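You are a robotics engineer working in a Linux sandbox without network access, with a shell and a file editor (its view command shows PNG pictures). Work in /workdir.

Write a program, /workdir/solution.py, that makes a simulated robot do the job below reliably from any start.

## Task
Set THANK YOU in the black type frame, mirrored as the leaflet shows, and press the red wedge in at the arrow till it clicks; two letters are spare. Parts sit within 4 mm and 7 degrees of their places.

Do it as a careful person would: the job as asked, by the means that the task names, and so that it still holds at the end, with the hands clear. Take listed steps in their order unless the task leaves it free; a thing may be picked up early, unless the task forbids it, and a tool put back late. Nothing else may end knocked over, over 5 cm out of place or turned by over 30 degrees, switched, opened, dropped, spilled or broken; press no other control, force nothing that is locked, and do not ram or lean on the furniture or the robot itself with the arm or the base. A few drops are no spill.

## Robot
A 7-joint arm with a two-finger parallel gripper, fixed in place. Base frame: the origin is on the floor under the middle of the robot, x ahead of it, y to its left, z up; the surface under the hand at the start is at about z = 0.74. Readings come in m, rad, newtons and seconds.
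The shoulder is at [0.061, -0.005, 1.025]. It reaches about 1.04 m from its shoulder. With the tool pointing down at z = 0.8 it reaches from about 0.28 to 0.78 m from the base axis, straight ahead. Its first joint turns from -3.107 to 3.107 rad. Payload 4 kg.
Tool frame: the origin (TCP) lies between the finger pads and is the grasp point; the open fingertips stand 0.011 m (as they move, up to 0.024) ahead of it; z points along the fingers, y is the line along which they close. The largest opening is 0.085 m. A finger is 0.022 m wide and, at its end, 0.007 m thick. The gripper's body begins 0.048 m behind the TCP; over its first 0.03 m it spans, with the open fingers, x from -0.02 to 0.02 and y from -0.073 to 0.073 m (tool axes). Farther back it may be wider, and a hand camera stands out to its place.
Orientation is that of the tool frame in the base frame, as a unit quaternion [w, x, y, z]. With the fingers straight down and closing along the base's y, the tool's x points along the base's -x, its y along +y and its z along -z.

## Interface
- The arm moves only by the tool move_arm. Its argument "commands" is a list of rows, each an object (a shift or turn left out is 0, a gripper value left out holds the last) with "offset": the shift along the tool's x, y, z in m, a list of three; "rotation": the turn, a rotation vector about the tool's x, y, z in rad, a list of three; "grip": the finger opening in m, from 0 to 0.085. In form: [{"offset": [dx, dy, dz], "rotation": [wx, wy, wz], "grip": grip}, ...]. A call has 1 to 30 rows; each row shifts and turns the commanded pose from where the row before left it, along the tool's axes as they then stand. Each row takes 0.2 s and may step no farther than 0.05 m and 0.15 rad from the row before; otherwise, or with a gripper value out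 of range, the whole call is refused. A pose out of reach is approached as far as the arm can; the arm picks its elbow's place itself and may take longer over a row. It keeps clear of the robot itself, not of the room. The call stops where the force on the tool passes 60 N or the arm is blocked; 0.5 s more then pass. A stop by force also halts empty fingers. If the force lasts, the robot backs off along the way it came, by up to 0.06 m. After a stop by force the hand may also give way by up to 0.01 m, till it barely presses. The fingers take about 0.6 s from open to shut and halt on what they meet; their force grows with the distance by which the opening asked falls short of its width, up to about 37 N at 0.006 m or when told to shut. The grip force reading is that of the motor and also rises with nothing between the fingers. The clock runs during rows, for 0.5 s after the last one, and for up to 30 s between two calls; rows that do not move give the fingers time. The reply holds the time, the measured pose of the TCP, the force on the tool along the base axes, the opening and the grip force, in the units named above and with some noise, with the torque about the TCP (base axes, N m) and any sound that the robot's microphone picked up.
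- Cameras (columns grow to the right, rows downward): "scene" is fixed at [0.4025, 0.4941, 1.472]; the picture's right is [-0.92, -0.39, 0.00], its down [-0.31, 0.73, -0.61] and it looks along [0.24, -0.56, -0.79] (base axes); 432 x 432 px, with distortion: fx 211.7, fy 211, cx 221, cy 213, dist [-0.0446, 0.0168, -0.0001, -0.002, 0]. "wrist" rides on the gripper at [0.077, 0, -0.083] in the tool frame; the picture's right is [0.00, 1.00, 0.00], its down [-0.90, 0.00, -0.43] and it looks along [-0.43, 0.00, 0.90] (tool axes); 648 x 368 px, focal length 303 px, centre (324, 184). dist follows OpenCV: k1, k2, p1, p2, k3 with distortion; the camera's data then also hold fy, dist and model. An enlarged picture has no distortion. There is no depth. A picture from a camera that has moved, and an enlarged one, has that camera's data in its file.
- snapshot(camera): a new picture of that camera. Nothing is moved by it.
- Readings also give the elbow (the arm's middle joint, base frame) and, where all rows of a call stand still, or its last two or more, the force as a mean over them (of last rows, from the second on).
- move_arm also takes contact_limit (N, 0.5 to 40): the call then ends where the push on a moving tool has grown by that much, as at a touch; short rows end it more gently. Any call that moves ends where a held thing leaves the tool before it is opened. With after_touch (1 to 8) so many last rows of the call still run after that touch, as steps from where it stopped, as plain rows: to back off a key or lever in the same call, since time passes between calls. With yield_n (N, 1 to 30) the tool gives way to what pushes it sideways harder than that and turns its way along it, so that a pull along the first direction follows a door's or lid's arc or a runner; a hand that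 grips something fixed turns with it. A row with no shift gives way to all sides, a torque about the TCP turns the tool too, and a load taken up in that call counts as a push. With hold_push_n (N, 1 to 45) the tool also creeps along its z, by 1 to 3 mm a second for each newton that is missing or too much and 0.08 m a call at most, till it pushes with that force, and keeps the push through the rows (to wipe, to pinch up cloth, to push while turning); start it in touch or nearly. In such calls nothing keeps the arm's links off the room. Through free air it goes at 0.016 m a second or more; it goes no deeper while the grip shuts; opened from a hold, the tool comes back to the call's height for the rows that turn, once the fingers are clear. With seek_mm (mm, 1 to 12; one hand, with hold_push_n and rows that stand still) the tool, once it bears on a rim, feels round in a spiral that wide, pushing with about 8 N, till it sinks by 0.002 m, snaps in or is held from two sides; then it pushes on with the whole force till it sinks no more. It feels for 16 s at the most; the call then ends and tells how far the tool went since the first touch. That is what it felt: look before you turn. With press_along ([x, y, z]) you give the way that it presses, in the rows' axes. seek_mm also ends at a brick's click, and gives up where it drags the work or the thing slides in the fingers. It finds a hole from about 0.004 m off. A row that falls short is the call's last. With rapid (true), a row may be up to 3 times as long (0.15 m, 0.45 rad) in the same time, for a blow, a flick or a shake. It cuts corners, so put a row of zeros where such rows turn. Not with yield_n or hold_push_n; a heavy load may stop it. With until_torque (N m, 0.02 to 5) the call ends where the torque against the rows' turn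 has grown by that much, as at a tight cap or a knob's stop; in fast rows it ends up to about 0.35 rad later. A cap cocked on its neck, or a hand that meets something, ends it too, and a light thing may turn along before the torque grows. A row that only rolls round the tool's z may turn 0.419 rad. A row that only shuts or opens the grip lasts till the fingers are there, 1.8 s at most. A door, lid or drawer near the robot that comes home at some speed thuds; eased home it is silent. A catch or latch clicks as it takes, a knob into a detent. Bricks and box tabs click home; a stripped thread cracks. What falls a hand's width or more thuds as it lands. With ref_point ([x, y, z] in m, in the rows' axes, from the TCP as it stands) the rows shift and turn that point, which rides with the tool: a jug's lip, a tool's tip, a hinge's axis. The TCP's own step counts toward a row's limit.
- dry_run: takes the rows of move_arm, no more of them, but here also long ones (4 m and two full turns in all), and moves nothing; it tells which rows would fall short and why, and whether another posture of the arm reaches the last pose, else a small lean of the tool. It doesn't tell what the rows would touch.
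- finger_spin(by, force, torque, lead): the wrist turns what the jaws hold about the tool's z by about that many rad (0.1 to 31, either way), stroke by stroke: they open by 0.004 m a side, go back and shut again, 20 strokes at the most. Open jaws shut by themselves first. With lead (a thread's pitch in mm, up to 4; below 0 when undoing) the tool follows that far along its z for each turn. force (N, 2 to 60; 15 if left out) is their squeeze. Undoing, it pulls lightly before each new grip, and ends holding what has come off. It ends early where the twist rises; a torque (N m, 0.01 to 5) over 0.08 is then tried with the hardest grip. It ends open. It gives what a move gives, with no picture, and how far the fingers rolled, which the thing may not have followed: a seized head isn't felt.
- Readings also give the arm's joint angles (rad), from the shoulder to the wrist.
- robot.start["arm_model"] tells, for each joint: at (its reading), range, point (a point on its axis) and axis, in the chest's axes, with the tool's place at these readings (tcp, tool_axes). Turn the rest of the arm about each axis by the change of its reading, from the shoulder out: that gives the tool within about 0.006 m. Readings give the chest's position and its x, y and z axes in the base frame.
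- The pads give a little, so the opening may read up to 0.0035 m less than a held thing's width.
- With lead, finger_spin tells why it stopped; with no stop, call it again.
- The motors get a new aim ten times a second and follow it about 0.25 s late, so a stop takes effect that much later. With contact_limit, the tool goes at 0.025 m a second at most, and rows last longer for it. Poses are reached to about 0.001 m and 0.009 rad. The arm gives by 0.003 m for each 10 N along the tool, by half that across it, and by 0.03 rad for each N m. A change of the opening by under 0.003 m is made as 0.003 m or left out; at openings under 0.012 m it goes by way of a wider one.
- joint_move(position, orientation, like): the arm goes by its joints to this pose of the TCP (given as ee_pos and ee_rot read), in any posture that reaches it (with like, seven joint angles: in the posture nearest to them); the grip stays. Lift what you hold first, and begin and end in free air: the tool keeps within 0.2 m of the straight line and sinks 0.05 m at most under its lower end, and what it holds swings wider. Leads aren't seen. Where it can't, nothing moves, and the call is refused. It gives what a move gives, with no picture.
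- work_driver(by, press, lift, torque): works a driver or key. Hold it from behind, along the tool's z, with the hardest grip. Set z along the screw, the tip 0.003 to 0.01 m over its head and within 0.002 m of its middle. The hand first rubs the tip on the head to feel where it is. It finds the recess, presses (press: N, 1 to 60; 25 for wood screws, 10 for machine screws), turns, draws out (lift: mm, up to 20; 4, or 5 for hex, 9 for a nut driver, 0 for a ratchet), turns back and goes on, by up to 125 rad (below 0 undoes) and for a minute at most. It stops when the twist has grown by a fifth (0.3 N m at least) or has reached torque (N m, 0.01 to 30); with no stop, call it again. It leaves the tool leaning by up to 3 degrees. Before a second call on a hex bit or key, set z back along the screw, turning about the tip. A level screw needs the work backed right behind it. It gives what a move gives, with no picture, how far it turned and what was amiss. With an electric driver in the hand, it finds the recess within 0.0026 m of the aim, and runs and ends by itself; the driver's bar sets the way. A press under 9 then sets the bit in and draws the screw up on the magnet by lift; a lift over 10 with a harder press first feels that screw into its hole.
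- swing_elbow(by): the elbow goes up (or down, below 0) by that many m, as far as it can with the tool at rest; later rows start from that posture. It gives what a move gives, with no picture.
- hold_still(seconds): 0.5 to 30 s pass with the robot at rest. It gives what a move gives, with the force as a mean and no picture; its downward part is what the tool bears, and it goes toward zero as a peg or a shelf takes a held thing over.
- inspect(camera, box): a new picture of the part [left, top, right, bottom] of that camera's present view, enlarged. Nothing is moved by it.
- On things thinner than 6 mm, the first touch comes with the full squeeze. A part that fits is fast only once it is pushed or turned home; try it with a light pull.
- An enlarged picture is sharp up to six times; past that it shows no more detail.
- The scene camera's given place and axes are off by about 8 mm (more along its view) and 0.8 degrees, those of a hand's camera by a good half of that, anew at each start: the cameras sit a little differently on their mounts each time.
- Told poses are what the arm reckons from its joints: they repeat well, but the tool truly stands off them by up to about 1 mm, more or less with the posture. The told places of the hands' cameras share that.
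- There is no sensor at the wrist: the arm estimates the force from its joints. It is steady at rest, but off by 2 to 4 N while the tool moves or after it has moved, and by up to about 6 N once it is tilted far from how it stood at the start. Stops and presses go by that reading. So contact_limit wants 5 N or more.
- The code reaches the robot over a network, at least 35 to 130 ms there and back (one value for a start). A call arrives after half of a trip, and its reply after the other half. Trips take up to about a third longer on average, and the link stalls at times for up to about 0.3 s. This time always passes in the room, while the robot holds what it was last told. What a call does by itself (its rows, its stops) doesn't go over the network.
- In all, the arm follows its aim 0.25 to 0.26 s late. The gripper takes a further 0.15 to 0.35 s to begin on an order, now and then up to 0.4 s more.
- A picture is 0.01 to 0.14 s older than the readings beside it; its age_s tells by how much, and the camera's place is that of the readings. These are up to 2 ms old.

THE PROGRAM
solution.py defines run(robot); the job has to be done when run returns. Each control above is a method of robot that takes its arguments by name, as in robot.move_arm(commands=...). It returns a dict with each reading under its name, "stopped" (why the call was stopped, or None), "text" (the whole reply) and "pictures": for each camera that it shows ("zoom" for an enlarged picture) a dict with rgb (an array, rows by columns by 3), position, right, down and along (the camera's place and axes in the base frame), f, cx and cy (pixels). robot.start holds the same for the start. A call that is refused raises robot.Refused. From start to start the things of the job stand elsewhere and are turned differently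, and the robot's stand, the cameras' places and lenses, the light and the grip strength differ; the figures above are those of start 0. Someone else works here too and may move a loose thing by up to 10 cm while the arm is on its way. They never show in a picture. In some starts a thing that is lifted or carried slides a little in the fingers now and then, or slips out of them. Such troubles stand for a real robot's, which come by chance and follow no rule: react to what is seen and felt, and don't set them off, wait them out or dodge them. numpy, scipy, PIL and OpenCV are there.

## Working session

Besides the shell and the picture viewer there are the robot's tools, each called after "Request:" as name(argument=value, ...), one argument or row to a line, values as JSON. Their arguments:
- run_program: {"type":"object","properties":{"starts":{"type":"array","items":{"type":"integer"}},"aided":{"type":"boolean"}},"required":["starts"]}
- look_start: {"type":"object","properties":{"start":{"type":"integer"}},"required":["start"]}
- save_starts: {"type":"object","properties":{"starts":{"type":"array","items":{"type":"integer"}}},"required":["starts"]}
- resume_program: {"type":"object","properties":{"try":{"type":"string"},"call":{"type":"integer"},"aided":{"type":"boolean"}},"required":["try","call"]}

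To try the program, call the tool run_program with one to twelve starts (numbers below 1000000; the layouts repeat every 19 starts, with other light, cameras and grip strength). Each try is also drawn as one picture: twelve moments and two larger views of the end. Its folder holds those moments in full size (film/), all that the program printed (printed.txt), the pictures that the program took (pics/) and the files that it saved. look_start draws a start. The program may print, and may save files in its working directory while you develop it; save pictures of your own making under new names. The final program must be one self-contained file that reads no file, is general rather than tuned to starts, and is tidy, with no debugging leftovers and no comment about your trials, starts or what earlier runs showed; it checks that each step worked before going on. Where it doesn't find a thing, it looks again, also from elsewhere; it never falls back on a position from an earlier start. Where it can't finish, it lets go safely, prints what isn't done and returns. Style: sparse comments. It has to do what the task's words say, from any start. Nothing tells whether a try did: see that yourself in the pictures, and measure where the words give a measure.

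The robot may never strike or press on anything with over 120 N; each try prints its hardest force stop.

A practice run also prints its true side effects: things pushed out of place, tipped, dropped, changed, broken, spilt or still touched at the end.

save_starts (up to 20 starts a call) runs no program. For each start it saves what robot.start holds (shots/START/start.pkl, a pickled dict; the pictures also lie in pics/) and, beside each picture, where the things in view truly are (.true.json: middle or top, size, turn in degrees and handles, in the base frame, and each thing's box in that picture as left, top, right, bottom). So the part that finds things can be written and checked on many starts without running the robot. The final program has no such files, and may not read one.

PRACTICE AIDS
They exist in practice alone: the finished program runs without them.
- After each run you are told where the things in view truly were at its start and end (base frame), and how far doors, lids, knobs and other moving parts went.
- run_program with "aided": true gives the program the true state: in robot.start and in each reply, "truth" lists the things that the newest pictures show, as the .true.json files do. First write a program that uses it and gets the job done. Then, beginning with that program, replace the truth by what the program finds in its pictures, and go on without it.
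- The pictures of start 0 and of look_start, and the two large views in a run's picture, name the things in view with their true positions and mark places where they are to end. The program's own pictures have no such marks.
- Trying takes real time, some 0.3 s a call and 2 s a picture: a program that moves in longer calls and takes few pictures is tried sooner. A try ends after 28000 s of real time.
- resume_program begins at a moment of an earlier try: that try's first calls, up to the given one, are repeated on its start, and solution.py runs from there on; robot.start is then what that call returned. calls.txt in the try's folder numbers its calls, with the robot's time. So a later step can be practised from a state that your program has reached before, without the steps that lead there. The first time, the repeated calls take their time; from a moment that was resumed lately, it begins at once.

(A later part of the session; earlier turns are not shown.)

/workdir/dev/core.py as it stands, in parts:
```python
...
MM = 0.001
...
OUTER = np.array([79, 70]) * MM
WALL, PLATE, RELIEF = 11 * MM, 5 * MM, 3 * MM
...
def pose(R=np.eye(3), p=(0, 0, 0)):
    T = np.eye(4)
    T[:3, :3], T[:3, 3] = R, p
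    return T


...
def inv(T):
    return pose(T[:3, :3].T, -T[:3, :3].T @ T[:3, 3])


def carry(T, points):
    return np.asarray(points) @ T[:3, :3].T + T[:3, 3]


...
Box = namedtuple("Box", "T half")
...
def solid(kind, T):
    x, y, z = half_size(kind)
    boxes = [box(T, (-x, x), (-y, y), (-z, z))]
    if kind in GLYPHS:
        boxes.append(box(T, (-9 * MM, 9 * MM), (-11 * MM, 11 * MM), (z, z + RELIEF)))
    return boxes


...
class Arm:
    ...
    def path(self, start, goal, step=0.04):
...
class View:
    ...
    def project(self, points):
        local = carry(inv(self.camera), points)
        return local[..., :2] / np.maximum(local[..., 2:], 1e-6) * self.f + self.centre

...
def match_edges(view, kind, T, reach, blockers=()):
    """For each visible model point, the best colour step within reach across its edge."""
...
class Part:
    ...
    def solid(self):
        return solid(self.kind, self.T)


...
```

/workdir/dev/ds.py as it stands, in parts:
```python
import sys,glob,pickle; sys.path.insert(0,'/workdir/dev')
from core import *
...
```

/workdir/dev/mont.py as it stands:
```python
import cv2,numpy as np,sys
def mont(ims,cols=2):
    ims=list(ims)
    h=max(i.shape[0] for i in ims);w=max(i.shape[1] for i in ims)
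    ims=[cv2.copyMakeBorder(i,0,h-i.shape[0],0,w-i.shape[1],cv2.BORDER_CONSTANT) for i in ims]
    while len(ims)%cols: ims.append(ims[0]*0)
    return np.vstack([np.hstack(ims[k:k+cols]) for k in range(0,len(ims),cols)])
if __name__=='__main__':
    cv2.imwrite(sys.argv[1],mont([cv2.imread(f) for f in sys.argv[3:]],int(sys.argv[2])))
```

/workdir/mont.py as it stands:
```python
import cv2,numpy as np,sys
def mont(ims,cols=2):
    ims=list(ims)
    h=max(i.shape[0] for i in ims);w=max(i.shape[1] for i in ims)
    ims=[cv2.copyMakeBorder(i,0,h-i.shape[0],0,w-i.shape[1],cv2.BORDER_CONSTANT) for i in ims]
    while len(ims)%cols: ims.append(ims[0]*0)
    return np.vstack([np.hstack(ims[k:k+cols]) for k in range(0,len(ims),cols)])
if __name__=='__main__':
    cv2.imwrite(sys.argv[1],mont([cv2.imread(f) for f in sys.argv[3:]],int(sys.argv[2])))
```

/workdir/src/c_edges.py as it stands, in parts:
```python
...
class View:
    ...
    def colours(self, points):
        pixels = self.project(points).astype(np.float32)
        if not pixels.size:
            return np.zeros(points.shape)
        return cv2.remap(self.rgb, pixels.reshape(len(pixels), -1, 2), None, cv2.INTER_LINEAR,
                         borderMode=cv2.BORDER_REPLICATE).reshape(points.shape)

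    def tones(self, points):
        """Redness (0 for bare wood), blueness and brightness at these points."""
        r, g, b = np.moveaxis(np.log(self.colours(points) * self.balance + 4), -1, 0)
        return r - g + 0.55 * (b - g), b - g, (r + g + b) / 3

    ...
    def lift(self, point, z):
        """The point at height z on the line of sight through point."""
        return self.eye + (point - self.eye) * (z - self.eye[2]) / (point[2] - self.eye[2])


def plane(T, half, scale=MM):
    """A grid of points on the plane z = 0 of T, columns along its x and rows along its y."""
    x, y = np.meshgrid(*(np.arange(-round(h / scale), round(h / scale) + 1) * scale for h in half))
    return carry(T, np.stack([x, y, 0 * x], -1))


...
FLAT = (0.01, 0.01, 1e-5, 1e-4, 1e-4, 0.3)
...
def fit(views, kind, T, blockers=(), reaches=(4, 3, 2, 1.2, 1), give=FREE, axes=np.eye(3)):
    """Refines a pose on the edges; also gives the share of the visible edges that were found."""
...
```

```bash
cd /workdir; awk -F'[][]' '$2>180' runs/010_start1/log.txt | grep -v "^\[[0-9]*\] \(examine\|take\) [A-Z]" | sed 's/ s0\.\([0-9][0-9]\)/ s\1/g' | cut -c1-330 | head -130
```

```text
[186] examine bar [0.55 0.4  0.76] -> bar@[547.17 401.52 758.44] top[ 0  0 -1] yaw149 tilt0 s69 nv3 (5.5s)
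[193] take bar@[547.5  401.32 758.44] top[ 0  0 -1] yaw149 tilt0 s69 ang [149.  -0.   0.] w14 o25 gap14.1 strain0.00 (0.3s)
[195]   load CHANGED [-0.42 -0.11  2.22] [ 0.  -0.7  0. ]
[196] track_frame moved 0.6 [615.84  64.92] -90.11 (0.0s)
[199]      tip [ 3.86  4.5  20.53] err [ 0.46 -0.05 -0.56] F [-0.6 -0.   0. ]
[200]      tip [-1.38  4.79 21.03] err [ 1.16  0.24 -0.06] F [ 2.6 -0.6 -0.3]
[202]      tip [-1.07  5.73 14.3 ] err [-0.6   1.04  3.18] F [-0.19 -3.3   6.1 ]
[202]   EXC fill Trouble('bar does not go down')
[209] recover  (0.3s)
[217] track_frame moved 0.6 [616.45  64.82] -91.53 (0.4s)
[217] measure K -50.9 34.7 9.9 a2 s60 | N -26.7 34.8 10.1 a2 s59 | A -1.9 35.2 9.7 a1 s55 | H 22.5 36.7 9.7 a1 s55 | T 46.2 37.1 10.1 a1 s63 (0.9s)
[226] examine bar [ 0.45 -0.2   0.75] -> bar@[ 449.04 -199.59  757.48] top[ 0  0 -1] yaw-147 tilt11 s74 nv3 (5.5s)
[233] take bar@[ 449.1  -199.59  757.36] top[ 0  0 -1] yaw-147 tilt10 s74 ang [-147.   -9.    6.] w14 o25 gap14.1 strain0.77 (0.2s)
[235]   load CHANGED [-0.23 -0.1   1.9 ] [-0.  -0.2  0. ]
[236] track_frame moved 1.0 [615.68  65.53] -89.85 (0.0s)
[238]      tip [ 3.73  4.95 22.45] err [-0.31  0.41  0.52] F [-0.  -0.8  0.6]
[239]      tip [-1.43  4.73 22.65] err [0.49 0.23 0.72] F [ 3.6  -0.51 -0.5 ]
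[241]      tip [-0.65  5.09 14.2 ] err [-0.91  0.52  2.28] F [-0.9 -0.3  2.3]
[248] measure K -49.1 35.0 10.3 a0 s42 | N -26.3 34.9 10.8 a1 s42 | A -0.2 37.2 9.8 a-0 s61 | H 23.9 36.9 9.9 a-1 s60 | T 48.0 36.5 10.3 a-1 s64 | ba -0.6 4.8 7.2 a-0 s77 (0.6s)
[253]   !! move_arm stopped in row 6: the force on the tool changed by [] [0.6043, 0.0652, 0.789] [-0.2, 0.2, 0.4]
[253]      tip [  0.25 -11.48   9.28] err [0.38 0.75 6.78] F [-0.2 -0.2  0.4]
[253]   EXC push_bar Trouble("stopped in row 6: the force on the tool changed by as much as was asked; the comm
[256] recover  (0.0s)
[260] measure K -48.9 36.8 10.1 a0 s72 | N -25.0 36.5 10.0 a0 s67 | A 0.1 37.1 9.6 a-0 s61 | H 23.7 36.7 9.8 a-0 s59 | T 48.2 36.4 10.1 a-1 s64 | ba -0.2 6.9 6.8 a0 s25 (0.6s)
[267]      tip [ 0.11 -9.71  2.18] err [ 0.05 -0.92 -0.32] F [-0.9 -0.8  0.5]
[268]      tip [ 0.37 -0.72  2.98] err [ 0.27 -3.98  0.48] F [-0.52 -7.5   1.8 ]
[269] push_bar  (0.0s)
[273] track_frame moved 4.3 [619.92  66.15] -90.05 (0.1s)
[273] measure K -48.7 37.1 10.1 a-0 s65 | N -24.4 37.1 9.9 a-0 s63 | A 0.3 37.2 9.6 a-0 s63 | H 24.0 37.1 9.6 a0 s60 | T 48.4 36.8 9.8 a-0 s65 | ba 0.1 15.0 7.0 a-0 s76 (0.6s)
[276] examine heart [0.71 0.02 0.76] -> heart@[713.29  24.47 760.44] top[0 0 1] yaw-2 tilt0 s86 nv1 (0.8s)
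[284] take heart@[713.04  24.27 760.45] top[0 0 1] yaw-3 tilt0 s86 ang [-2. -0. -0.] w30 o41 gap30.0 strain0.00 (0.1s)
[289]      tip [-45.52 -10.14  17.55] err [-0.58 -0.14 -0.78] F [-0.6 -0.4  1.6]
[290]      tip [-48.25  -9.81  18.05] err [ 1.82  0.16 -0.28] F [2.8 0.1 0.1]
[291]      tip [-48.56  -6.94  16.55] err [ 0.32  0.06 -0.28] F [ 1.1 -3.1  1. ]
[298] measure K -48.6 37.0 10.2 a0 s62 | N -24.1 37.1 9.9 a-1 s61 | A 0.3 37.2 9.6 a-1 s60 | H 24.0 37.0 9.6 a-0 s58 | T 48.5 36.7 9.9 a-0 s62 | ba 0.2 14.9 7.0 a-0 s71 | he -48.3 -7.4 10.0 a0 s76 (0.6s)
[315]      tip [-20.37 -10.5   18.55] err [-0.51 -0.5   0.24] F [-0.2 -0.   0. ]
[316]      tip [-24.54 -10.27  17.85] err [ 1.28 -0.3  -0.46] F [ 2.4  0.6 -0.9]
[317]      tip [-24.67  -7.2   16.75] err [-0.13 -0.2  -0.06] F [ 0.3 -0.2 -0.1]
[323] measure K -48.5 36.9 10.5 a0 s66 | N -24.3 36.9 10.2 a-0 s64 | A 0.4 37.0 10.0 a-0 s63 | H 24.0 36.9 9.9 a0 s61 | T 48.4 36.6 10.2 a-0 s66 | ba -0.1 15.0 7.3 a-0 s73 | he -48.9 -7.1 10.3 a-0 s80 | U -24.4 -7.3 10.1 a-0 s77 (0.6s)
[338] track_frame moved 2.5 [617.37  65.62] -90.16 (0.0s)
[340]      tip [  3.25 -10.7   18.34] err [ 0.15 -0.56  0.02] F [-1.6  0.4  1.1]
[341]      tip [ -1.29 -10.64  18.94] err [ 1.59 -0.58  0.62] F [1.7 0.5 0.2]
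[342]      tip [-1.43 -7.48 16.64] err [ 0.19 -0.38 -0.18] F [1.1 1.3 0.7]
[351] measure K -49.3 39.7 9.7 a-0 s68 | N -24.5 39.7 9.6 a-1 s63 | A -0.2 39.8 9.4 a-0 s67 | H 23.8 39.8 9.2 a-0 s61 | T 47.9 39.5 9.7 a0 s64 | ba -0.8 16.8 7.2 a-1 s50 | he -49.7 -4.6 9.5 a0 s73 | U -25.2 -4.9 9.5 a-0 s78 | O -0.5 -7.5 9.4 a0 s84 (0.7s)
[363]   load CHANGED [-0.48  0.09  0.82] [ 0.   1.2 -0. ]
[366]      tip [28.43 -8.99 18.45] err [-0.    0.92 -0.06] F [-0.8  0.1 -0. ]
[367]      tip [23.1  -9.61 18.75] err [0.47 0.3  0.24] F [ 0.9  0.9 -1.3]
[368]      tip [24.52 -6.4  17.15] err [0.66 0.5  0.14] F [-0.5  0.3 -0.7]
[374] measure K -49.4 39.6 9.9 a0 s68 | N -24.9 39.5 9.8 a-0 s67 | A -0.2 39.6 9.7 a-1 s66 | H 23.5 39.5 9.8 a0 s62 | T 47.7 39.2 10.2 a-0 s67 | ba -0.7 18.0 7.0 a-1 s73 | he -49.7 -4.6 9.7 a0 s75 | U -25.2 -4.8 9.9 a0 s70 | O -1.0 -5.9 9.8 a1 s79 | Y 23.8 -6.4 9.9 a0 s79 (0.8s)
[377] examine heart [ 0.74 -0.06  0.76] -> heart@[741.38 -59.62 760.44] top[0 0 1] yaw119 tilt0 s85 nv1 (0.6s)
[383]   EXC take Trouble('the fingers do not get down round heart')
[385] recover  (0.0s)
[389] measure K -49.0 39.1 10.5 a0 s53 | N -24.0 39.2 10.6 a-1 s53 | A -0.1 39.2 10.1 a0 s52 | H 23.4 39.2 10.3 a0 s51 | T 47.9 38.8 10.7 a-0 s55 | ba -0.5 18.2 7.5 a-1 s55 | he -49.3 -4.7 10.2 a-1 s56 | U -24.7 -5.0 10.3 a-0 s53 | O -0.7 -6.0 10.3 a-1 s55 | Y 24.0 -6.5 10.4 a-0 s60 (0.7s)
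[394] examine heart [ 0.74 -0.06  0.76] -> heart@[741.3  -59.61 760.44] top[0 0 1] yaw119 tilt0 s86 nv1 (0.8s)
[402] take heart@[741.11 -59.51 760.45] top[0 0 1] yaw119 tilt0 s86 ang [-61.  -0.   0.] w30 o41 gap30.0 strain0.45 (0.1s)
[410]      tip [ 52.08 -10.21  27.14] err [ 0.56 -0.21 -0.59] F [-0.3  1.2 -0.2]
[411]      tip [46.18 -9.96 27.84] err [1.17 0.17 0.11] F [ 2.7   0.71 -0.6 ]
[412]      tip [46.28 -9.96 18.44] err [0.47 0.17 0.06] F [2.9  1.61 0.9 ]
[413]      tip [46.44 -6.7  17.04] err [0.16 0.47 0.16] F [ 1.7  -0.39  0.1 ]
[422] measure K -49.1 39.5 10.2 a-0 s68 | N -24.4 39.5 10.1 a-1 s66 | A 0.0 39.6 9.9 a-0 s67 | H 24.0 39.6 9.8 a-0 s63 | T 48.0 39.2 10.3 a0 s66 | ba -0.3 18.8 7.3 a1 s62 | he -49.2 -4.8 10.3 a0 s74 | U -25.2 -4.8 10.1 a-0 s73 | O -0.9 -5.8 10.0 a1 s71 | Y 23.2 -4.8 9.8 a0 s72 | he 47.5 -7.2 10.5 a0 s72 (0.8s)
[430] examine bar [0.54 0.18 0.76] -> bar@[541.86 185.3  758.44] top[ 0  0 -1] yaw180 tilt0 s62 nv3 (5.7s)
[437] take bar@[541.73 185.29 758.44] top[ 0  0 -1] yaw180 tilt0 s62 ang [-0.  0.  0.] w14 o25 gap14.1 strain0.00 (0.3s)
[439]   load CHANGED [ 0.01 -0.19  1.33] [0.  0.1 0. ]
[444]      tip [  3.48 -38.91  21.45] err [0.01 0.47 0.35] F [-0.8 -0.5 -0.6]
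[445]      tip [ -1.15 -38.62  21.25] err [1.31 0.75 0.15] F [ 4.3  -0.29  0.8 ]
[447]      tip [ -0.51 -39.31  12.4 ] err [-0.14 -0.04  0.59] F [1.2 1.5 0.3]
[456] measure K -49.2 39.5 9.9 a0 s69 | N -24.5 39.6 9.8 a-1 s67 | A -0.1 39.7 9.6 a-0 s69 | H 24.0 39.7 9.5 a-0 s63 | T 48.0 39.4 9.9 a-0 s67 | ba -0.4 19.8 7.3 a-0 s73 | he -49.5 -4.7 9.8 a0 s75 | U -25.2 -4.8 9.8 a-0 s73 | O -0.6 -6.4 9.6 a-1 s71 | Y 23.3 -4.8 9.6 a0 s69 | he 47.4 -7.2 10.4 a0 s70 | ba -0.8 -39.3 7.3 a-0 s87 
[459]      tip [ -0.41 -56.23  12.18] err [-0.55  0.15 -0.02] F [-0.8 -0.   0.1]
[460]      tip [ -0.47 -40.56  12.78] err [-0.4  -0.06  0.58] F [-1.  -1.2 -0.7]
[461] push_bar  (0.0s)
[465] measure K -49.3 39.3 10.1 a0 s66 | N -24.4 39.4 10.0 a-1 s63 | A -0.2 39.5 9.8 a-0 s65 | H 23.5 39.4 9.8 a0 s61 | T 47.8 39.1 10.2 a-0 s66 | ba -0.6 20.4 7.3 a-0 s83 | he -49.7 -4.0 9.6 a-1 s60 | U -25.0 -4.1 9.8 a-0 s58 | O -0.6 -5.2 9.7 a-1 s65 | Y 23.1 -4.3 9.5 a0 s60 | he 47.7 -5.6 10.0 a-0 s67 | ba -0.7 -26.8 7.1 a-0 
[467] examine heart [0.61 0.02 0.77] -> heart@[611.34  18.09 765.44] top[0 0 1] yaw-90 tilt0 s88 nv1 (0.8s)
[469] recover  (0.0s)
[473] measure K -49.1 39.5 10.0 a0 s67 | N -24.7 39.5 9.9 a-0 s66 | A 0.0 39.6 9.8 a-0 s66 | H 23.7 39.5 9.8 a0 s63 | T 48.1 39.2 10.1 a-0 s67 | ba -0.3 18.7 7.1 a-0 s85 | he -49.3 -4.6 9.9 a-0 s72 | U -25.0 -4.7 9.9 a-0 s71 | O -0.4 -5.3 9.8 a-1 s70 | Y 23.1 -4.6 9.8 a1 s69 | ba -0.5 -26.7 7.2 a-0 s88 | he 47.8 -5.6 10.0 a0 s71
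[478]      tip [ -0.55 -43.45  12.48] err [-0.48  0.26  0.28] F [-0.3 -0.1  1. ]
[479]      tip [ -0.36 -40.41  12.38] err [-0.29  0.16  0.18] F [-0.5 -0.2  0.5]
[480] push_bar  (0.0s)
[484] measure K -48.9 39.4 10.1 a0 s66 | N -24.5 39.4 9.9 a-1 s65 | A 0.2 39.6 9.7 a-0 s64 | H 23.8 39.5 9.7 a0 s62 | T 48.3 39.3 10.0 a-0 s67 | ba -0.1 18.8 7.1 a-0 s88 | he -49.2 -4.5 9.8 a-1 s67 | U -25.0 -4.6 9.8 a-0 s70 | O -0.3 -4.8 9.7 a-1 s66 | Y 23.4 -4.4 9.5 a1 s64 | ba -0.4 -28.5 7.8 a-0 s40 | he 48.1 -5.2 9.9 a-0 s70
[490] examine bar [0.59 0.07 0.76] -> bar@[591.59  66.48 762.44] top[ 0 -1  0] yaw-90 tilt0 s64 nv3 (1.5s)
[490]   EXC fill Trouble('bar cannot be taken where it lies')
[492] recover  (0.0s)
[496] measure K -48.8 39.5 10.1 a-0 s69 | N -24.6 39.6 9.9 a-0 s68 | A 0.2 39.7 9.7 a-0 s66 | H 24.0 39.5 9.8 a0 s62 | T 48.3 39.3 10.1 a-0 s67 | ba -0.1 18.9 7.1 a-0 s88 | he -49.1 -4.6 9.9 a-0 s74 | U -24.9 -4.6 9.8 a-0 s71 | O -0.1 -4.9 9.8 a-1 s68 | Y 23.4 -4.6 9.7 a0 s69 | he 48.1 -5.2 10.0 a0 s72 | ba -0.3 -26.0 8.1 a-0 s9
[506] examine bar [0.59 0.07 0.76] -> bar@[590.45  66.49 763.44] top[ 0  0 -1] yaw-91 tilt0 s75 nv3 (1.5s)
[506]   EXC fill Trouble('bar cannot be taken where it lies')
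[508] recover  (0.0s)
[512] measure K -49.0 39.4 10.1 a0 s66 | N -24.6 39.4 9.9 a-0 s66 | A 0.1 39.6 9.7 a-0 s65 | H 23.8 39.5 9.7 a0 s63 | T 48.3 39.3 10.0 a-0 s67 | ba -0.2 19.0 7.2 a-0 s90 | he -49.2 -4.7 10.0 a-0 s72 | U -25.1 -4.8 9.9 a0 s72 | O -0.3 -5.0 9.8 a-1 s69 | Y 23.3 -4.6 9.7 a1 s69 | he 48.1 -5.2 9.9 a0 s72 | ba -0.4 -26.8 7.2 a-0 s83 
[519]      tip [  0.29 -44.2   12.28] err [ 0.25 -0.44  0.08] F [-0.2 -0.1  0.1]
[520]      tip [  0.14 -41.06  12.58] err [ 0.14 -0.63  0.38] F [ 0.1  0.  -0.3]
[521] push_bar  (0.0s)
[525] measure K -49.1 39.8 9.4 a0 s67 | N -24.5 39.8 9.3 a-0 s66 | A 0.2 39.9 9.2 a-0 s67 | H 24.1 39.8 9.3 a0 s63 | T 48.5 39.5 9.6 a-0 s68 | ba -0.0 19.4 6.9 a-1 s91 | he -49.4 -4.2 9.1 a-1 s69 | U -24.9 -4.3 9.1 a-0 s68 | O -0.2 -4.5 9.1 a-1 s67 | Y 23.6 -4.3 9.1 a1 s65 | he 48.3 -5.0 9.4 a-0 s67 | ba -0.4 -26.6 6.9 a-0 s79 (
[530]      tip [ -0.13 -43.19  11.78] err [-0.2   0.45 -0.42] F [-0.9 -0.7  1.1]
[531]      tip [ -0.7  -40.36  12.28] err [-0.81  0.11  0.08] F [ 0.  -1.2  0. ]
[532] push_bar  (0.0s)
[536] measure K -48.9 39.7 9.7 a0 s67 | N -24.6 39.7 9.6 a0 s67 | A 0.3 39.8 9.4 a-0 s65 | H 24.0 39.7 9.5 a0 s62 | T 48.4 39.4 9.8 a-0 s66 | ba 0.1 19.3 6.9 a-0 s91 | he -49.3 -3.8 9.3 a-1 s59 | U -24.8 -4.1 9.4 a0 s62 | O -0.1 -4.2 9.3 a-1 s64 | Y 23.7 -4.1 9.2 a1 s62 | he 48.4 -4.3 9.1 a-0 s63 | ba -0.3 -28.1 7.2 a-0 s43 (0.8
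[542] examine bar [0.59 0.07 0.76] -> bar@[591.49  66.98 762.44] top[0 1 0] yaw-90 tilt0 s71 nv3 (1.4s)
[542]   EXC fill Trouble('bar cannot be taken where it lies')
[544] recover  (0.0s)
[548] measure K -48.7 39.5 9.9 a0 s69 | N -24.5 39.6 9.7 a0 s67 | A 0.4 39.7 9.5 a-0 s66 | H 24.1 39.6 9.5 a0 s62 | T 48.6 39.4 9.9 a-0 s68 | ba 0.2 19.1 7.1 a-0 s88 | he -48.9 -4.5 9.8 a-0 s75 | U -24.7 -4.6 9.7 a-0 s73 | O 0.0 -4.7 9.6 a-1 s70 | Y 23.6 -4.5 9.5 a1 s70 | he 48.4 -5.0 9.7 a-0 s72 | ba -0.1 -25.9 8.0 a-0 s90 (0.8
[557] examine bar [0.59 0.07 0.76] -> bar@[590.59  66.44 763.44] top[ 0  0 -1] yaw-90 tilt0 s74 nv3 (1.5s)
[557]   EXC fill Trouble('bar cannot be taken where it lies')
[559] recover  (0.0s)
[563] measure K -48.7 39.5 10.0 a0 s68 | N -24.5 39.6 9.9 a0 s68 | A 0.4 39.7 9.7 a-0 s66 | H 24.2 39.6 9.7 a0 s62 | T 48.5 39.3 10.0 a-0 s67 | ba 0.1 18.8 7.2 a-0 s88 | he -48.8 -4.6 10.0 a-0 s74 | U -24.8 -4.6 9.8 a0 s72 | O -0.0 -4.7 9.8 a-1 s70 | Y 23.5 -4.6 9.7 a1 s69 | he 48.3 -5.0 10.0 a-0 s71 | ba -0.2 -26.7 7.1 a-0 s88 
[569]      tip [ -0.12 -43.55  12.28] err [-0.02  0.09  0.08] F [-1.3  0.8  0.7]
[570]      tip [ -0.34 -39.88  12.48] err [-0.23  0.51  0.28] F [-0.5 -0.5 -0.1]
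[571] push_bar  (0.0s)
[575] measure K -48.5 39.4 10.6 a0 s68 | N -24.4 39.5 10.3 a-0 s66 | A 0.3 39.7 10.0 a-0 s65 | H 24.0 39.6 10.1 a0 s63 | T 48.3 39.3 10.4 a-0 s66 | ba -0.1 19.2 7.4 a-0 s87 | he -48.6 -3.6 10.0 a-1 s58 | U -24.8 -3.6 10.1 a0 s53 | O -0.2 -3.8 10.0 a0 s60 | Y 23.6 -3.8 9.7 a1 s55 | he 48.1 -3.4 9.5 a-0 s59 | ba -0.2 -28.0 7.7 a-0
[581] examine bar [0.59 0.07 0.76] -> bar@[590.53  66.69 763.44] top[ 0  0 -1] yaw-90 tilt0 s75 nv3 (1.5s)
[581]   EXC fill Trouble('bar cannot be taken where it lies')
[583] recover  (0.0s)
[587] measure K -48.7 39.6 10.1 a0 s66 | N -24.4 39.7 9.9 a-0 s64 | A 0.3 39.8 9.7 a-0 s65 | H 24.1 39.7 9.7 a0 s62 | T 48.5 39.4 10.0 a-0 s65 | ba 0.1 19.8 7.2 a-0 s93 | he -49.2 -4.3 9.8 a-0 s70 | U -24.7 -4.5 9.9 a-0 s66 | O -0.1 -4.5 9.8 a-1 s67 | Y 23.5 -4.5 9.7 a0 s67 | he 48.2 -4.8 9.9 a-0 s71 | ba -0.2 -26.5 7.2 a-0 s82 
[594]      tip [  0.86 -43.38  11.98] err [ 0.86  0.19 -0.22] F [-1.5  1.2  0.8]
[595]      tip [  0.55 -40.58  12.28] err [ 0.55 -0.01  0.08] F [ 0.5  0.1 -0.6]
[596] push_bar  (0.0s)
[600] measure K -48.6 39.3 10.4 a0 s68 | N -24.4 39.4 10.0 a-0 s67 | A 0.4 39.5 9.9 a-0 s65 | H 24.0 39.4 9.9 a0 s62 | T 48.5 39.2 10.2 a-0 s67 | ba 0.1 19.1 7.4 a-0 s87 | he -49.2 -3.7 9.8 a-1 s57 | U -24.6 -3.6 9.8 a-0 s58 | O -0.1 -3.8 9.8 a-0 s57 | Y 23.6 -4.1 9.7 a1 s57 | he 48.3 -3.7 9.3 a-0 s60 | ba -0.1 -26.7 7.3 a-0 s89
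[603]      tip [  0.18 -43.38  11.88] err [ 0.29  0.28 -0.32] F [-0.8  0.7  0.1]
[604]      tip [  0.58 -40.48  12.88] err [ 0.68 -0.01  0.68] F [-1.  -0.1  0.2]
[605] push_bar  (0.0s)
[609] measure K -48.5 39.3 10.3 a0 s67 | N -24.3 39.4 10.0 a-0 s65 | A 0.4 39.5 9.9 a-0 s65 | H 24.0 39.3 9.9 a0 s63 | T 48.3 39.0 10.4 a-0 s66 | ba 0.0 19.1 7.2 a-0 s87 | he -49.1 -4.3 9.8 a-1 s62 | U -24.7 -4.1 9.8 a-0 s60 | O -0.2 -4.6 9.8 a-0 s63 | Y 23.6 -4.2 9.6 a1 s58 | he 48.1 -3.6 9.3 a-0 s59 | ba -0.2 -28.2 7.7 a-0 s45
[615] examine bar [0.59 0.07 0.76] -> bar@[590.6   66.51 763.44] top[0 0 1] yaw-90 tilt0 s77 nv3 (1.5s)
[615]   EXC fill Trouble('bar cannot be taken where it lies')
[617] recover  (0.0s)
[621] measure K -48.6 39.4 10.1 a0 s61 | N -23.9 39.5 10.0 a-0 s60 | A 0.4 39.6 9.8 a-0 s59 | H 24.1 39.5 9.9 a0 s58 | T 48.6 39.2 10.2 a-0 s60 | ba 0.3 19.4 7.2 a-0 s78 | he -48.9 -4.4 9.9 a-1 s62 | U -24.3 -4.5 9.9 a-1 s60 | O 0.1 -4.4 9.8 a-0 s61 | Y 23.7 -4.4 9.8 a0 s59 | he 48.5 -4.8 9.9 a0 s66 | ba -0.1 -26.4 7.2 a-0 s72 (
[628]      tip [ -0.53 -42.77  11.98] err [-0.46  0.54 -0.22] F [-1.7   0.39  0.6 ]
[629]      tip [  0.06 -40.47  12.38] err [ 0.13 -0.1   0.18] F [-1.1 -0.2 -0.3]
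[630] push_bar  (0.0s)
[634] measure K -48.5 39.1 10.3 a0 s57 | N -23.8 39.4 10.1 a-0 s57 | A 0.4 39.5 9.7 a-0 s56 | H 24.1 39.5 9.7 a0 s56 | T 48.7 39.1 10.0 a-0 s59 | ba 0.4 19.3 7.2 a-0 s80 | he -48.6 -3.2 9.8 a-0 s58 | U -24.3 -3.8 9.9 a-1 s55 | O 0.0 -3.8 9.9 a-1 s55 | Y 24.0 -3.9 9.6 a0 s51 | he 48.6 -3.6 9.4 a-1 s58 | ba 0.1 -28.1 7.4 a-0 s48 (
[641] examine bar [0.59 0.07 0.76] -> bar@[590.59  65.89 765.57] top[ 0  0 -1] yaw-90 tilt2 s75 nv3 (4.5s)
[641]   EXC fill Trouble('bar cannot be taken where it lies')
[643] recover  (0.0s)
[647] measure K -48.6 39.4 10.2 a0 s66 | N -24.2 39.4 10.0 a-0 s65 | A 0.4 39.6 9.8 a-0 s63 | H 24.2 39.4 9.8 a0 s61 | T 48.5 39.1 10.2 a-0 s66 | ba 0.2 19.1 7.3 a-0 s89 | he -48.8 -4.6 10.1 a-0 s72 | U -24.6 -4.7 9.9 a-0 s69 | O -0.1 -4.7 9.8 a-0 s67 | Y 23.6 -4.7 9.8 a0 s66 | he 48.3 -5.0 10.0 a0 s71 | ba -0.1 -26.6 7.2 a-0 s8
```

```bash
cd /workdir; cat dev/ds.py | head -60; cat > dev/vs.py <<'E'
import sys,pickle,numpy as np,cv2
sys.path.insert(0,'/workdir/dev'); sys.path.insert(0,'/workdir')
from core import *
from mont import mont
np.set_printoptions(suppress=True,linewidth=200,precision=2)
def load(run):
    out={}
    for n,rgb,f,c,tool,lens,gap,bal,frame,mat,leaf,parts,ld in pickle.load(open(f'/workdir/runs/{run}/views.pkl','rb')):
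        v=View(dict(rgb=rgb,f=f,cx=c[0],cy=c[1]),tool,lens,gap,bal)
        v.n,v.frame,v.mat,v.load,v.lens,v.gap=n,frame,mat,ld,lens,gap
        v.leaflet=[Box(*b) for b in leaf]
        v.parts=[Part(k,T) for k,T,s in parts]
        out.setdefault(n,v)
    return out
def draw(v,items,s=2,blockers=(),reach=None):
    im=cv2.resize(v.rgb.astype(np.uint8)[...,::-1],None,fx=s,fy=s,interpolation=cv2.INTER_CUBIC).copy()
    for kind,T in items:
        m=match_edges(v,kind,T,(reach or 1)*MM,blockers)
        for p in v.project(m.point): cv2.circle(im,tuple(((p+.5)*s-.5).round().astype(int)),1,(0,255,255),-1)
        if reach:
            for p,st in zip(v.project(m.point+m.normal*m.miss[:,None]),m.strength): cv2.circle(im,tuple(((p+.5)*s-.5).round().astype(int)),1,(255,0,255) if st>.5 else (255,128,0),-1)
    cv2.putText(im,str(v.n),(5,20),0,.7,(0,0,255),2)
    return im
E
python3 - <<'E'
import sys; sys.path.insert(0,'/workdir/dev')
from vs import *
V=load('010_start1'); print(sorted(V))
F=V[323].frame
ims=[]
for n in (338,372,374):
    v=V[n]; bl=[b for p in v.parts for b in p.solid]+(solid(v.load[0],v.tool@v.load[1]) if v.load else [])
    ims.append(draw(v,[('frame',F)],2,bl,4)[40:700,200:1100])
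cv2.imwrite('v/a.png',mont(ims,2))
E
```

```text
import sys,glob,pickle; sys.path.insert(0,'/workdir/dev')
from core import *
from mont import mont
np.set_printoptions(suppress=True,linewidth=200,precision=2)
def kind_of(n):
    return 'bar' if 'bar' in n else 'wedge' if 'wedge' in n else 'heart' if 'heart' in n else n.split()[1].upper() if 'letter' in n else n
def load(f):
    out,truth=pickle.load(open(f,'rb'))
    told=[pose(np.array([o['p'][k] for k in('right','down','along')]).T,o['p']['position'])@inv(LENS) for o in out]
    dp=np.mean([o['at'][:3,3]-t[:3,3] for o,t in zip(out,told)],0)
    dr=np.mean([rotvec(o['at']@inv(t)) for o,t in zip(out,told)],0)
    V=[]
    for o,t in zip(out,told):
        t=nudged(pose(Rotation.from_matrix(t[:3,:3]).as_matrix(),t[:3,3]),np.r_[dp,dr])
        v=View(o['p'],t,LENS,o['gap'],np.ones(3));v.tag=o['tag'];v.o=o;V.append(v)
    fr=[t for t in truth if 'frame' in t['name']][0]
    F0=pose(turn([0,0,-np.pi/2]),fr['centre'][:2]+[.755])
    lens,F,res=calibrate([v for v in V if v.tag=='cal']+[V[7],V[10]],shifted(F0,[.003,-.003,0]))
    bal=white_balance(V[7].rgb)
    for v in V: v.camera=v.tool@lens; v.balance=bal
    return V,truth,F,F0,lens,res
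FILES=sorted(glob.glob('/workdir/runs/00[78]_*/pics.pkl'))
def draw(v,kind,T,im=None,blockers=(),col=(255,0,0)):
    if im is None: im=v.rgb[...,::-1].astype(np.uint8).copy()
    m=match_edges(v,kind,T,.001,blockers)
    for q in v.project(m.point): cv2.circle(im,tuple((q*16).astype(int)),14,col,-1,cv2.LINE_AA,4)
    return im
if __name__=='__main__':
    for f in FILES:
        V,truth,F,F0,lens,res=load(f)
        print(f[14:26],'frame err',(F-F0)[:3,3]*1000,round(rotvec(F@inv(F0))[2]*1000,1),'lens',(lens-LENS)[:3,3]*1000,rotvec(lens@inv(LENS))*1000,round(res*1000,3))
    for v in V[:12]: print(np.array(v.o['q']),np.array(v.o['post']),round(v.o['strain'],2))
[3, 18, 20, 22, 24, 26, 28, 30, 32, 34, 42, 43, 54, 57, 59, 61, 70, 78, 80, 88, 89, 99, 103, 105, 108, 116, 117, 125, 128, 130, 132, 140, 141, 149, 151, 154, 157, 165, 166, 176, 179, 181, 183, 186, 188, 195, 196, 212, 215, 217, 219, 221, 224, 226, 228, 235, 236, 245, 248, 258, 260, 262, 271, 273, 276, 279, 286, 287, 295, 298, 300, 302, 310, 311, 321, 323, 326, 329, 337, 338, 347, 351, 353, 355, 363, 364, 372, 374, 377, 379, 387, 389, 392, 394, 396, 405, 406, 418, 422, 424, 427, 430, 432, 439, 440, 452, 456, 463, 465, 467, 471, 473, 475, 482, 484, 486, 488, 490, 494, 496, 499, 501, 503, 506, 510, 512, 514, 523, 525, 534, 536, 538, 540, 542, 546, 548, 550, 552, 554, 557, 561, 563, 565, 573, 575, 577, 579, 581, 585, 587, 589, 598, 600, 607, 609, 611, 613, 615, 619, 621, 623, 632, 634, 636, 638, 641, 645, 647, 649, 656, 658, 660, 662, 664, 668, 670, 672, 681, 683, 685, 687, 689, 693, 695, 697]
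```

View /workdir/v/a.png

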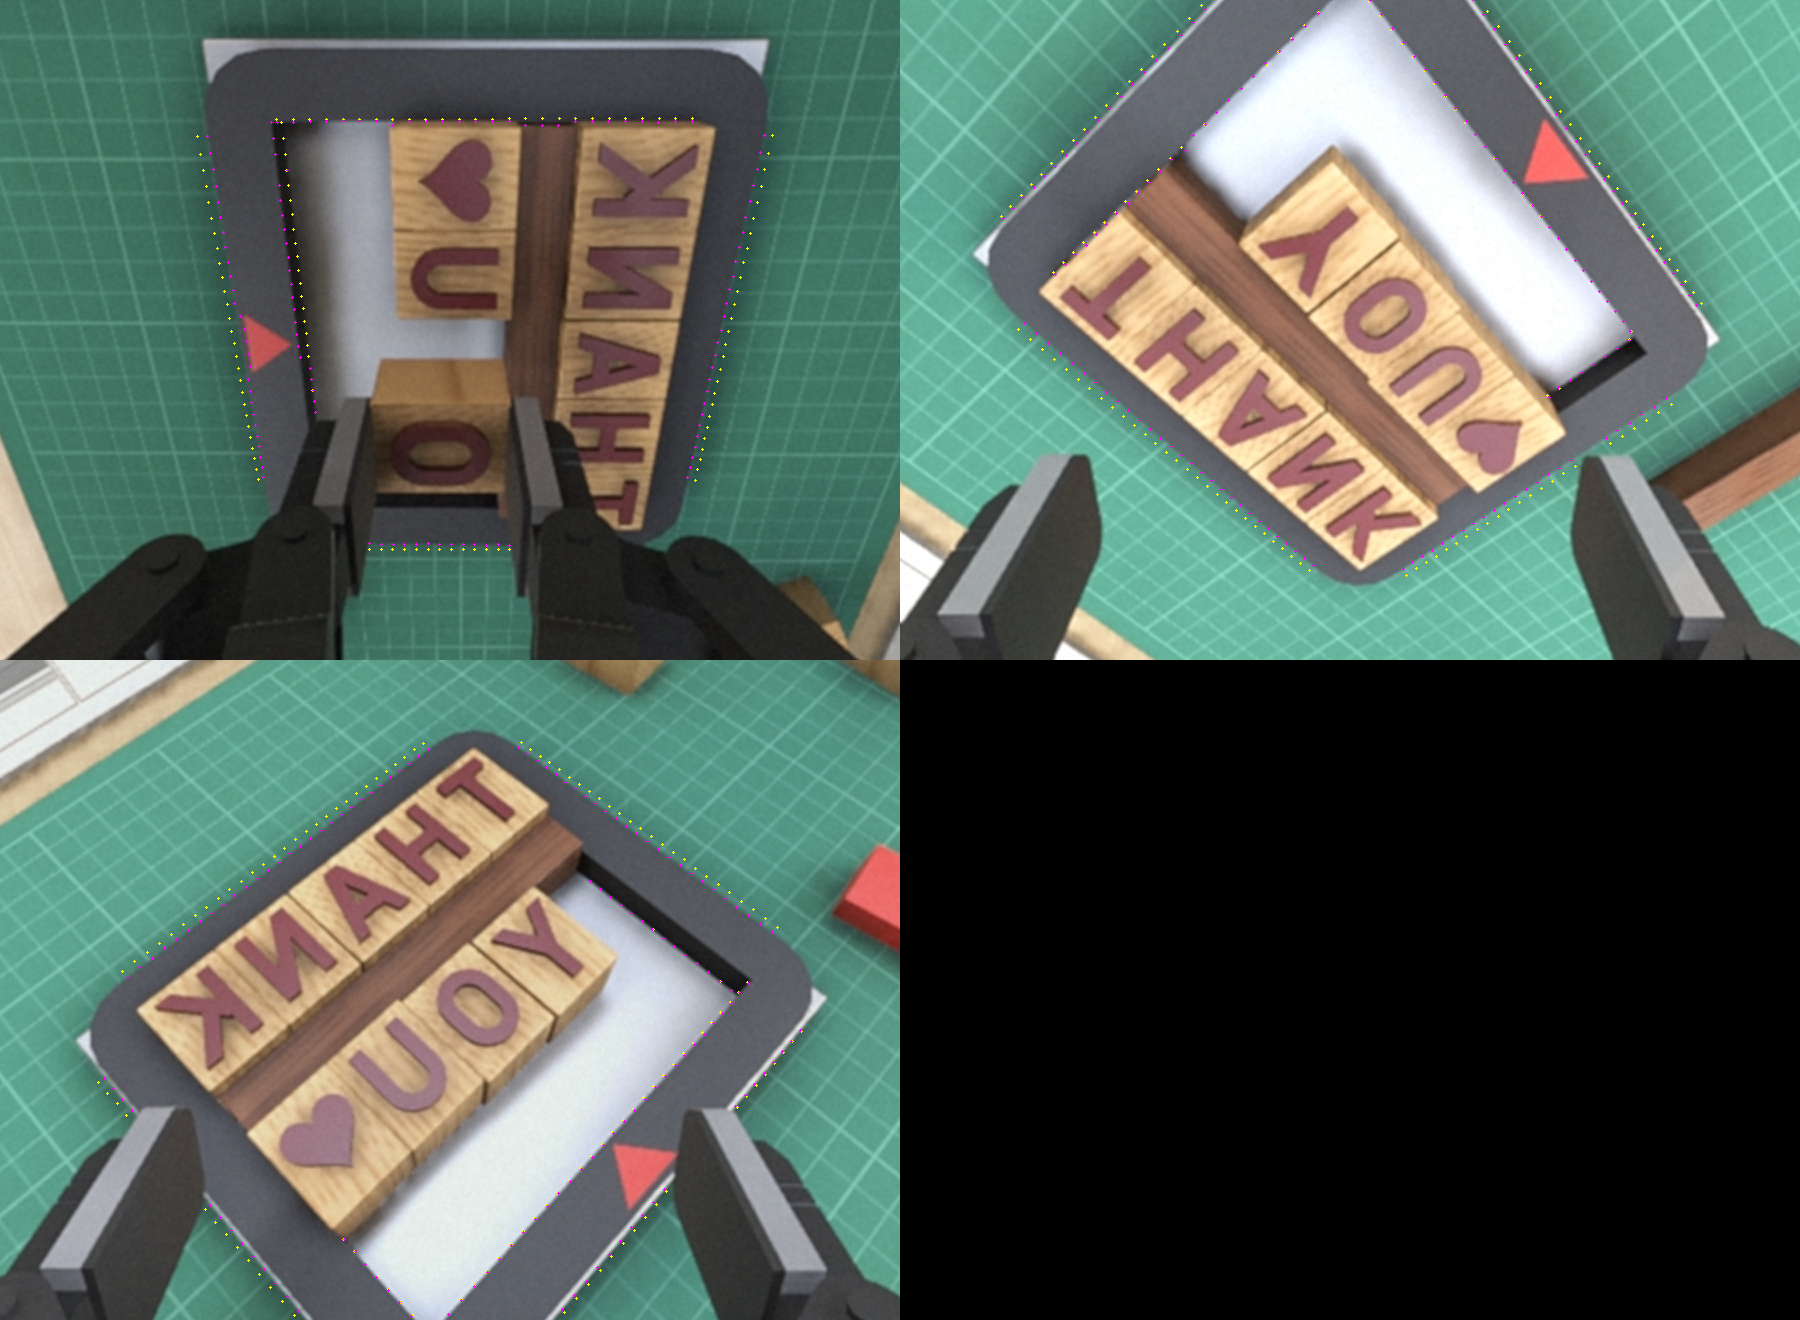

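```bash
cd /workdir; python3 - <<'E'
import sys; sys.path.insert(0,'/workdir/dev')
from vs import *
V=load('010_start1')
for ns in ((57,59),(105,108),(321,323)):
  vs=[V[n] for n in ns]
  bl=[b for p in vs[0].parts for b in p.solid]
  F,f=fit(vs,'floor',vs[0].frame,bl,give=FLAT); print(F[:3,3]*1000,f)
  for v in vs:
    m=match_edges(v,'frame',F,4*MM,bl)
    q=carry(inv(F),m.point); 
    # intersect the found edge ray with z=WALL
    hit=np.array([v.lift(p,F[2,3]+WALL) for p in m.point+m.normal*m.miss[:,None]]); h=carry(inv(F),hit)*1000
    e=carry(inv(F),v.eye)*1000
    print(v.n,e.round(),[ (ax,s,round(np.median(h[sel,ax]),1)) for ax in (0,1) for s in(-1,1) for sel in [abs(q[:,ax]-s*OUTER[ax])<1e-4] if sel.sum()>3])
F=V[323].frame
ims=[]
for n in (321,323,338):
  v=V[n]
  g=plane(F@pose(p=(0,-.061,WALL)),(.03,.02),MM/10); im=v.colours(g).astype(np.uint8)[::-1,:,::-1].copy(); ims.append(im)
  r=(v.tones(g)[0]>.45); q=carry(inv(F),g[r])*1000; print(q.min(0),q.max(0))
cv2.imwrite('v/a.png',mont(ims,3))
E
```

```text
[615.35  65.7  755.44] 0.9609441657853435
57 [-58. -52. 186.] [(0, -1, np.float64(-77.7)), (0, 1, np.float64(76.6)), (1, -1, np.float64(-68.9)), (1, 1, np.float64(67.8))]Traceback (most recent call last):
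  File "<stdin>", line 12, in <module>
  File "/workdir/dev/core.py", line 83, in carry
    return np.asarray(points) @ T[:3, :3].T + T[:3, 3]
           ~~~~~~~~~~~~~~~~~~~^~~~~~~~~~~~~
ValueError: matmul: Input operand 1 has a mismatch in its core dimension 0, with gufunc signature (n?,k),(k,m?)->(n?,m?) (size 3 is different from 0)
```

View /workdir/v/a.png

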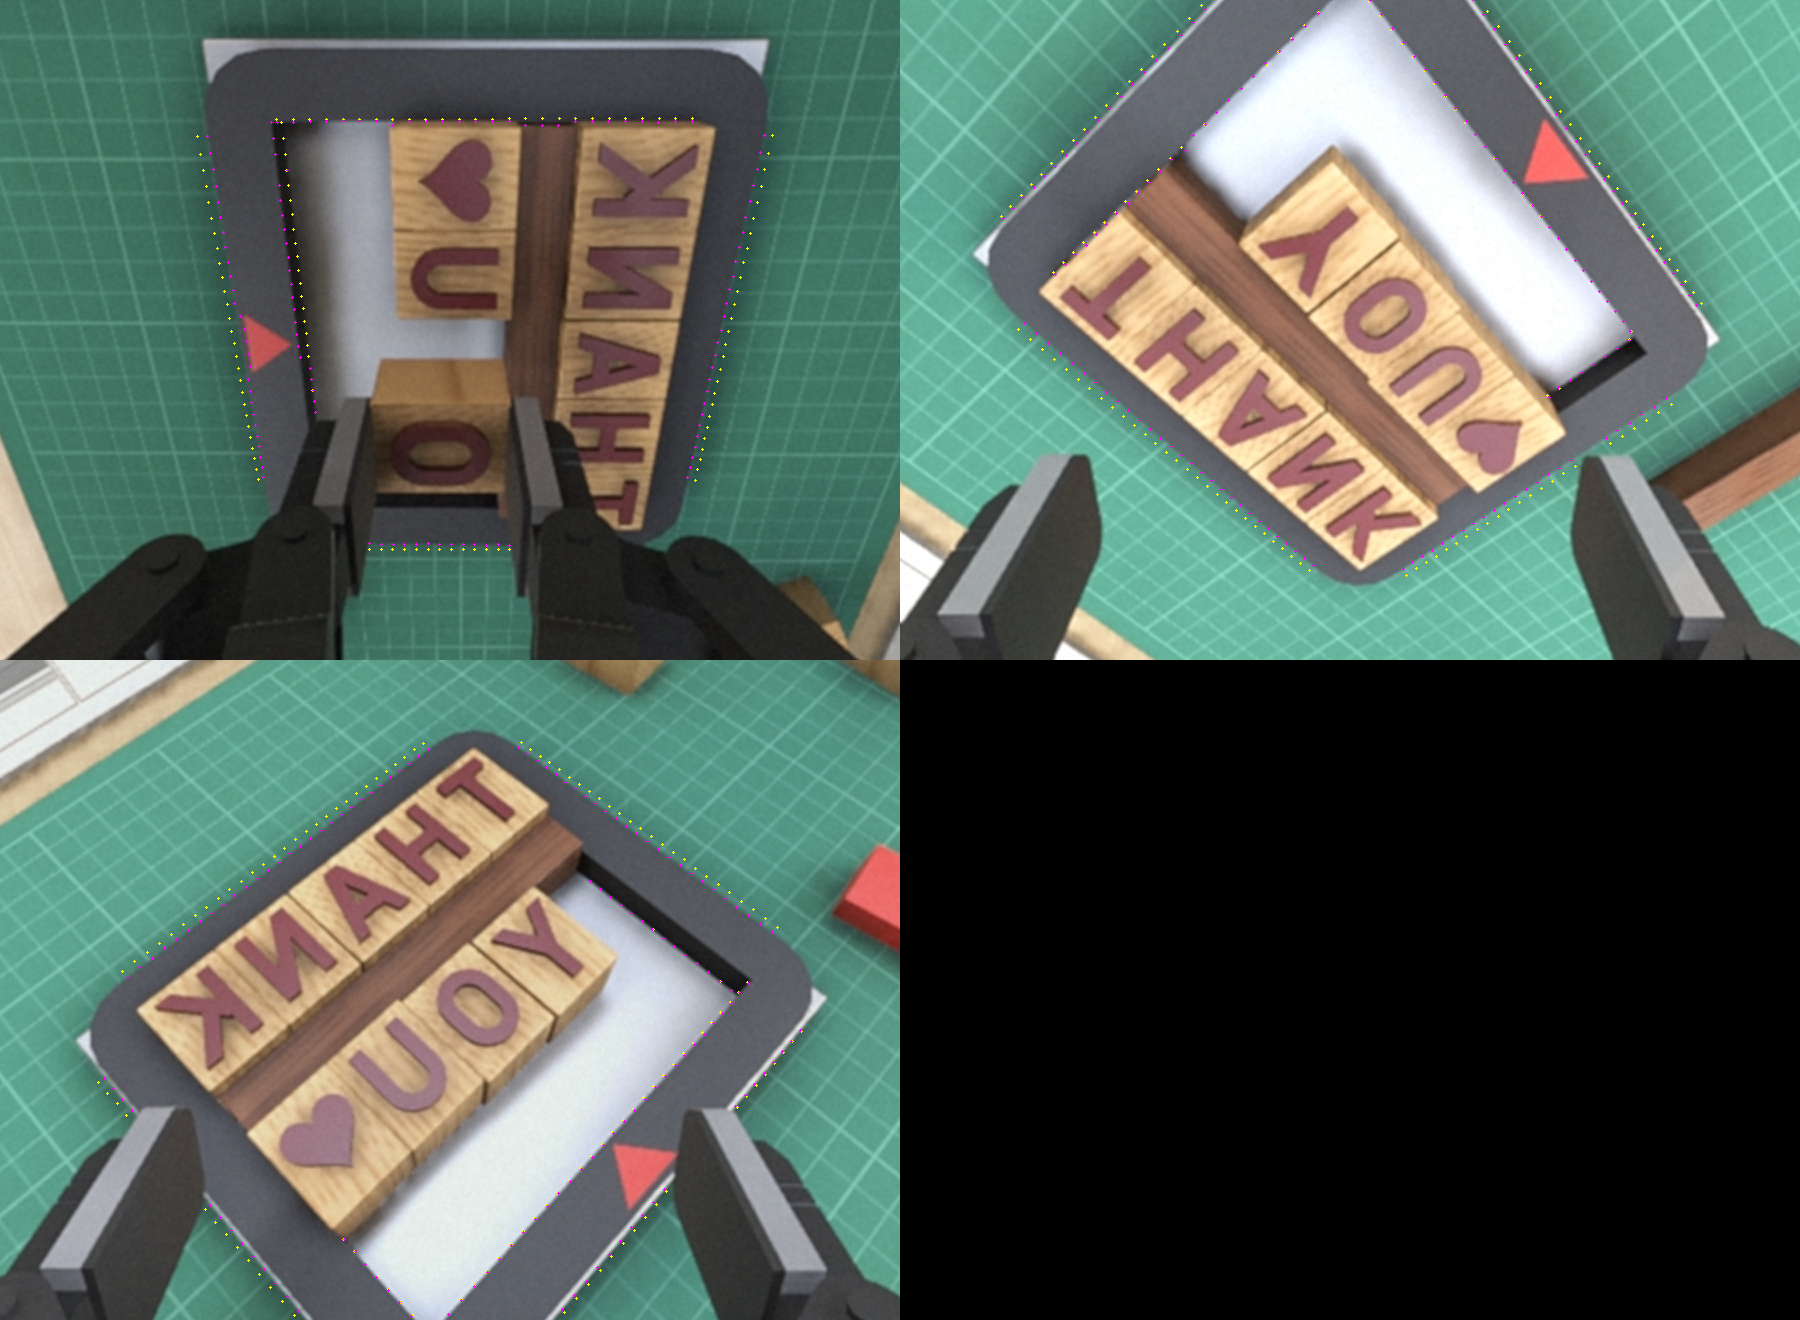

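```bash
cd /workdir; python3 - <<'E'
import sys; sys.path.insert(0,'/workdir/dev')
from vs import *
V=load('010_start1')
for ns in ((54,57),(103,105),(321,323),(372,374)):
  vs=[V[n] for n in ns]
  bl=[b for p in vs[0].parts for b in p.solid]
  F,f=fit(vs,'floor',vs[0].frame,bl,give=FLAT); print(F[:3,3]*1000,round(f,2))
  for v in vs:
    m=match_edges(v,'frame',F,4*MM,bl)
    q=carry(inv(F),m.point); 
    hit=np.array([v.lift(p,F[2,3]+WALL) for p in m.point+m.normal*m.miss[:,None]]); h=carry(inv(F),hit)*1000
    e=carry(inv(F),v.eye)*1000
    print(v.n,e.round(),[ float(round(np.median(h[sel,ax]),1)) for ax in (0,1) for s in(-1,1) for sel in [abs(q[:,ax]-s*OUTER[ax])<1e-4] if sel.sum()>3])
    g=plane(F@pose(p=(0,-.061,WALL)),(.03,.02),MM/10)
    r=(v.tones(g)[0]>.4)&(v.colours(g)[...,0]>120); q=carry(inv(F),g[r])*1000
    if len(q): print('   arrow',q.min(0),q.max(0),q.mean(0),r.sum()/100)
E
```

```text
[615.5   65.59 755.44] 0.89
54 [ 62. -50. 186.] [-76.4, 78.0, -68.7, 67.9]
   arrow [ -8.7 -66.4  11. ] [  9.2 -53.8  11. ] [  0.25 -61.79  11.  ] 135.94
57 [-59. -52. 186.] [-77.8, 76.5, -69.0, 67.7]
   arrow [ -9.2 -66.5  11. ] [  7.1 -54.1  11. ] [ -0.79 -61.7   11.  ] 122.55
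[615.35  65.66 755.44] 0.98
103 [-58. -52. 187.] [-77.7, 76.6, -68.9, 67.8]
   arrow [ -9.  -66.4  11. ] [  7.8 -53.9  11. ] [ -0.41 -61.68  11.  ] 127.36Traceback (most recent call last):
  File "<stdin>", line 11, in <module>
  File "/workdir/dev/core.py", line 83, in carry
    return np.asarray(points) @ T[:3, :3].T + T[:3, 3]
           ~~~~~~~~~~~~~~~~~~~^~~~~~~~~~~~~
ValueError: matmul: Input operand 1 has a mismatch in its core dimension 0, with gufunc signature (n?,k),(k,m?)->(n?,m?) (size 3 is different from 0)
```

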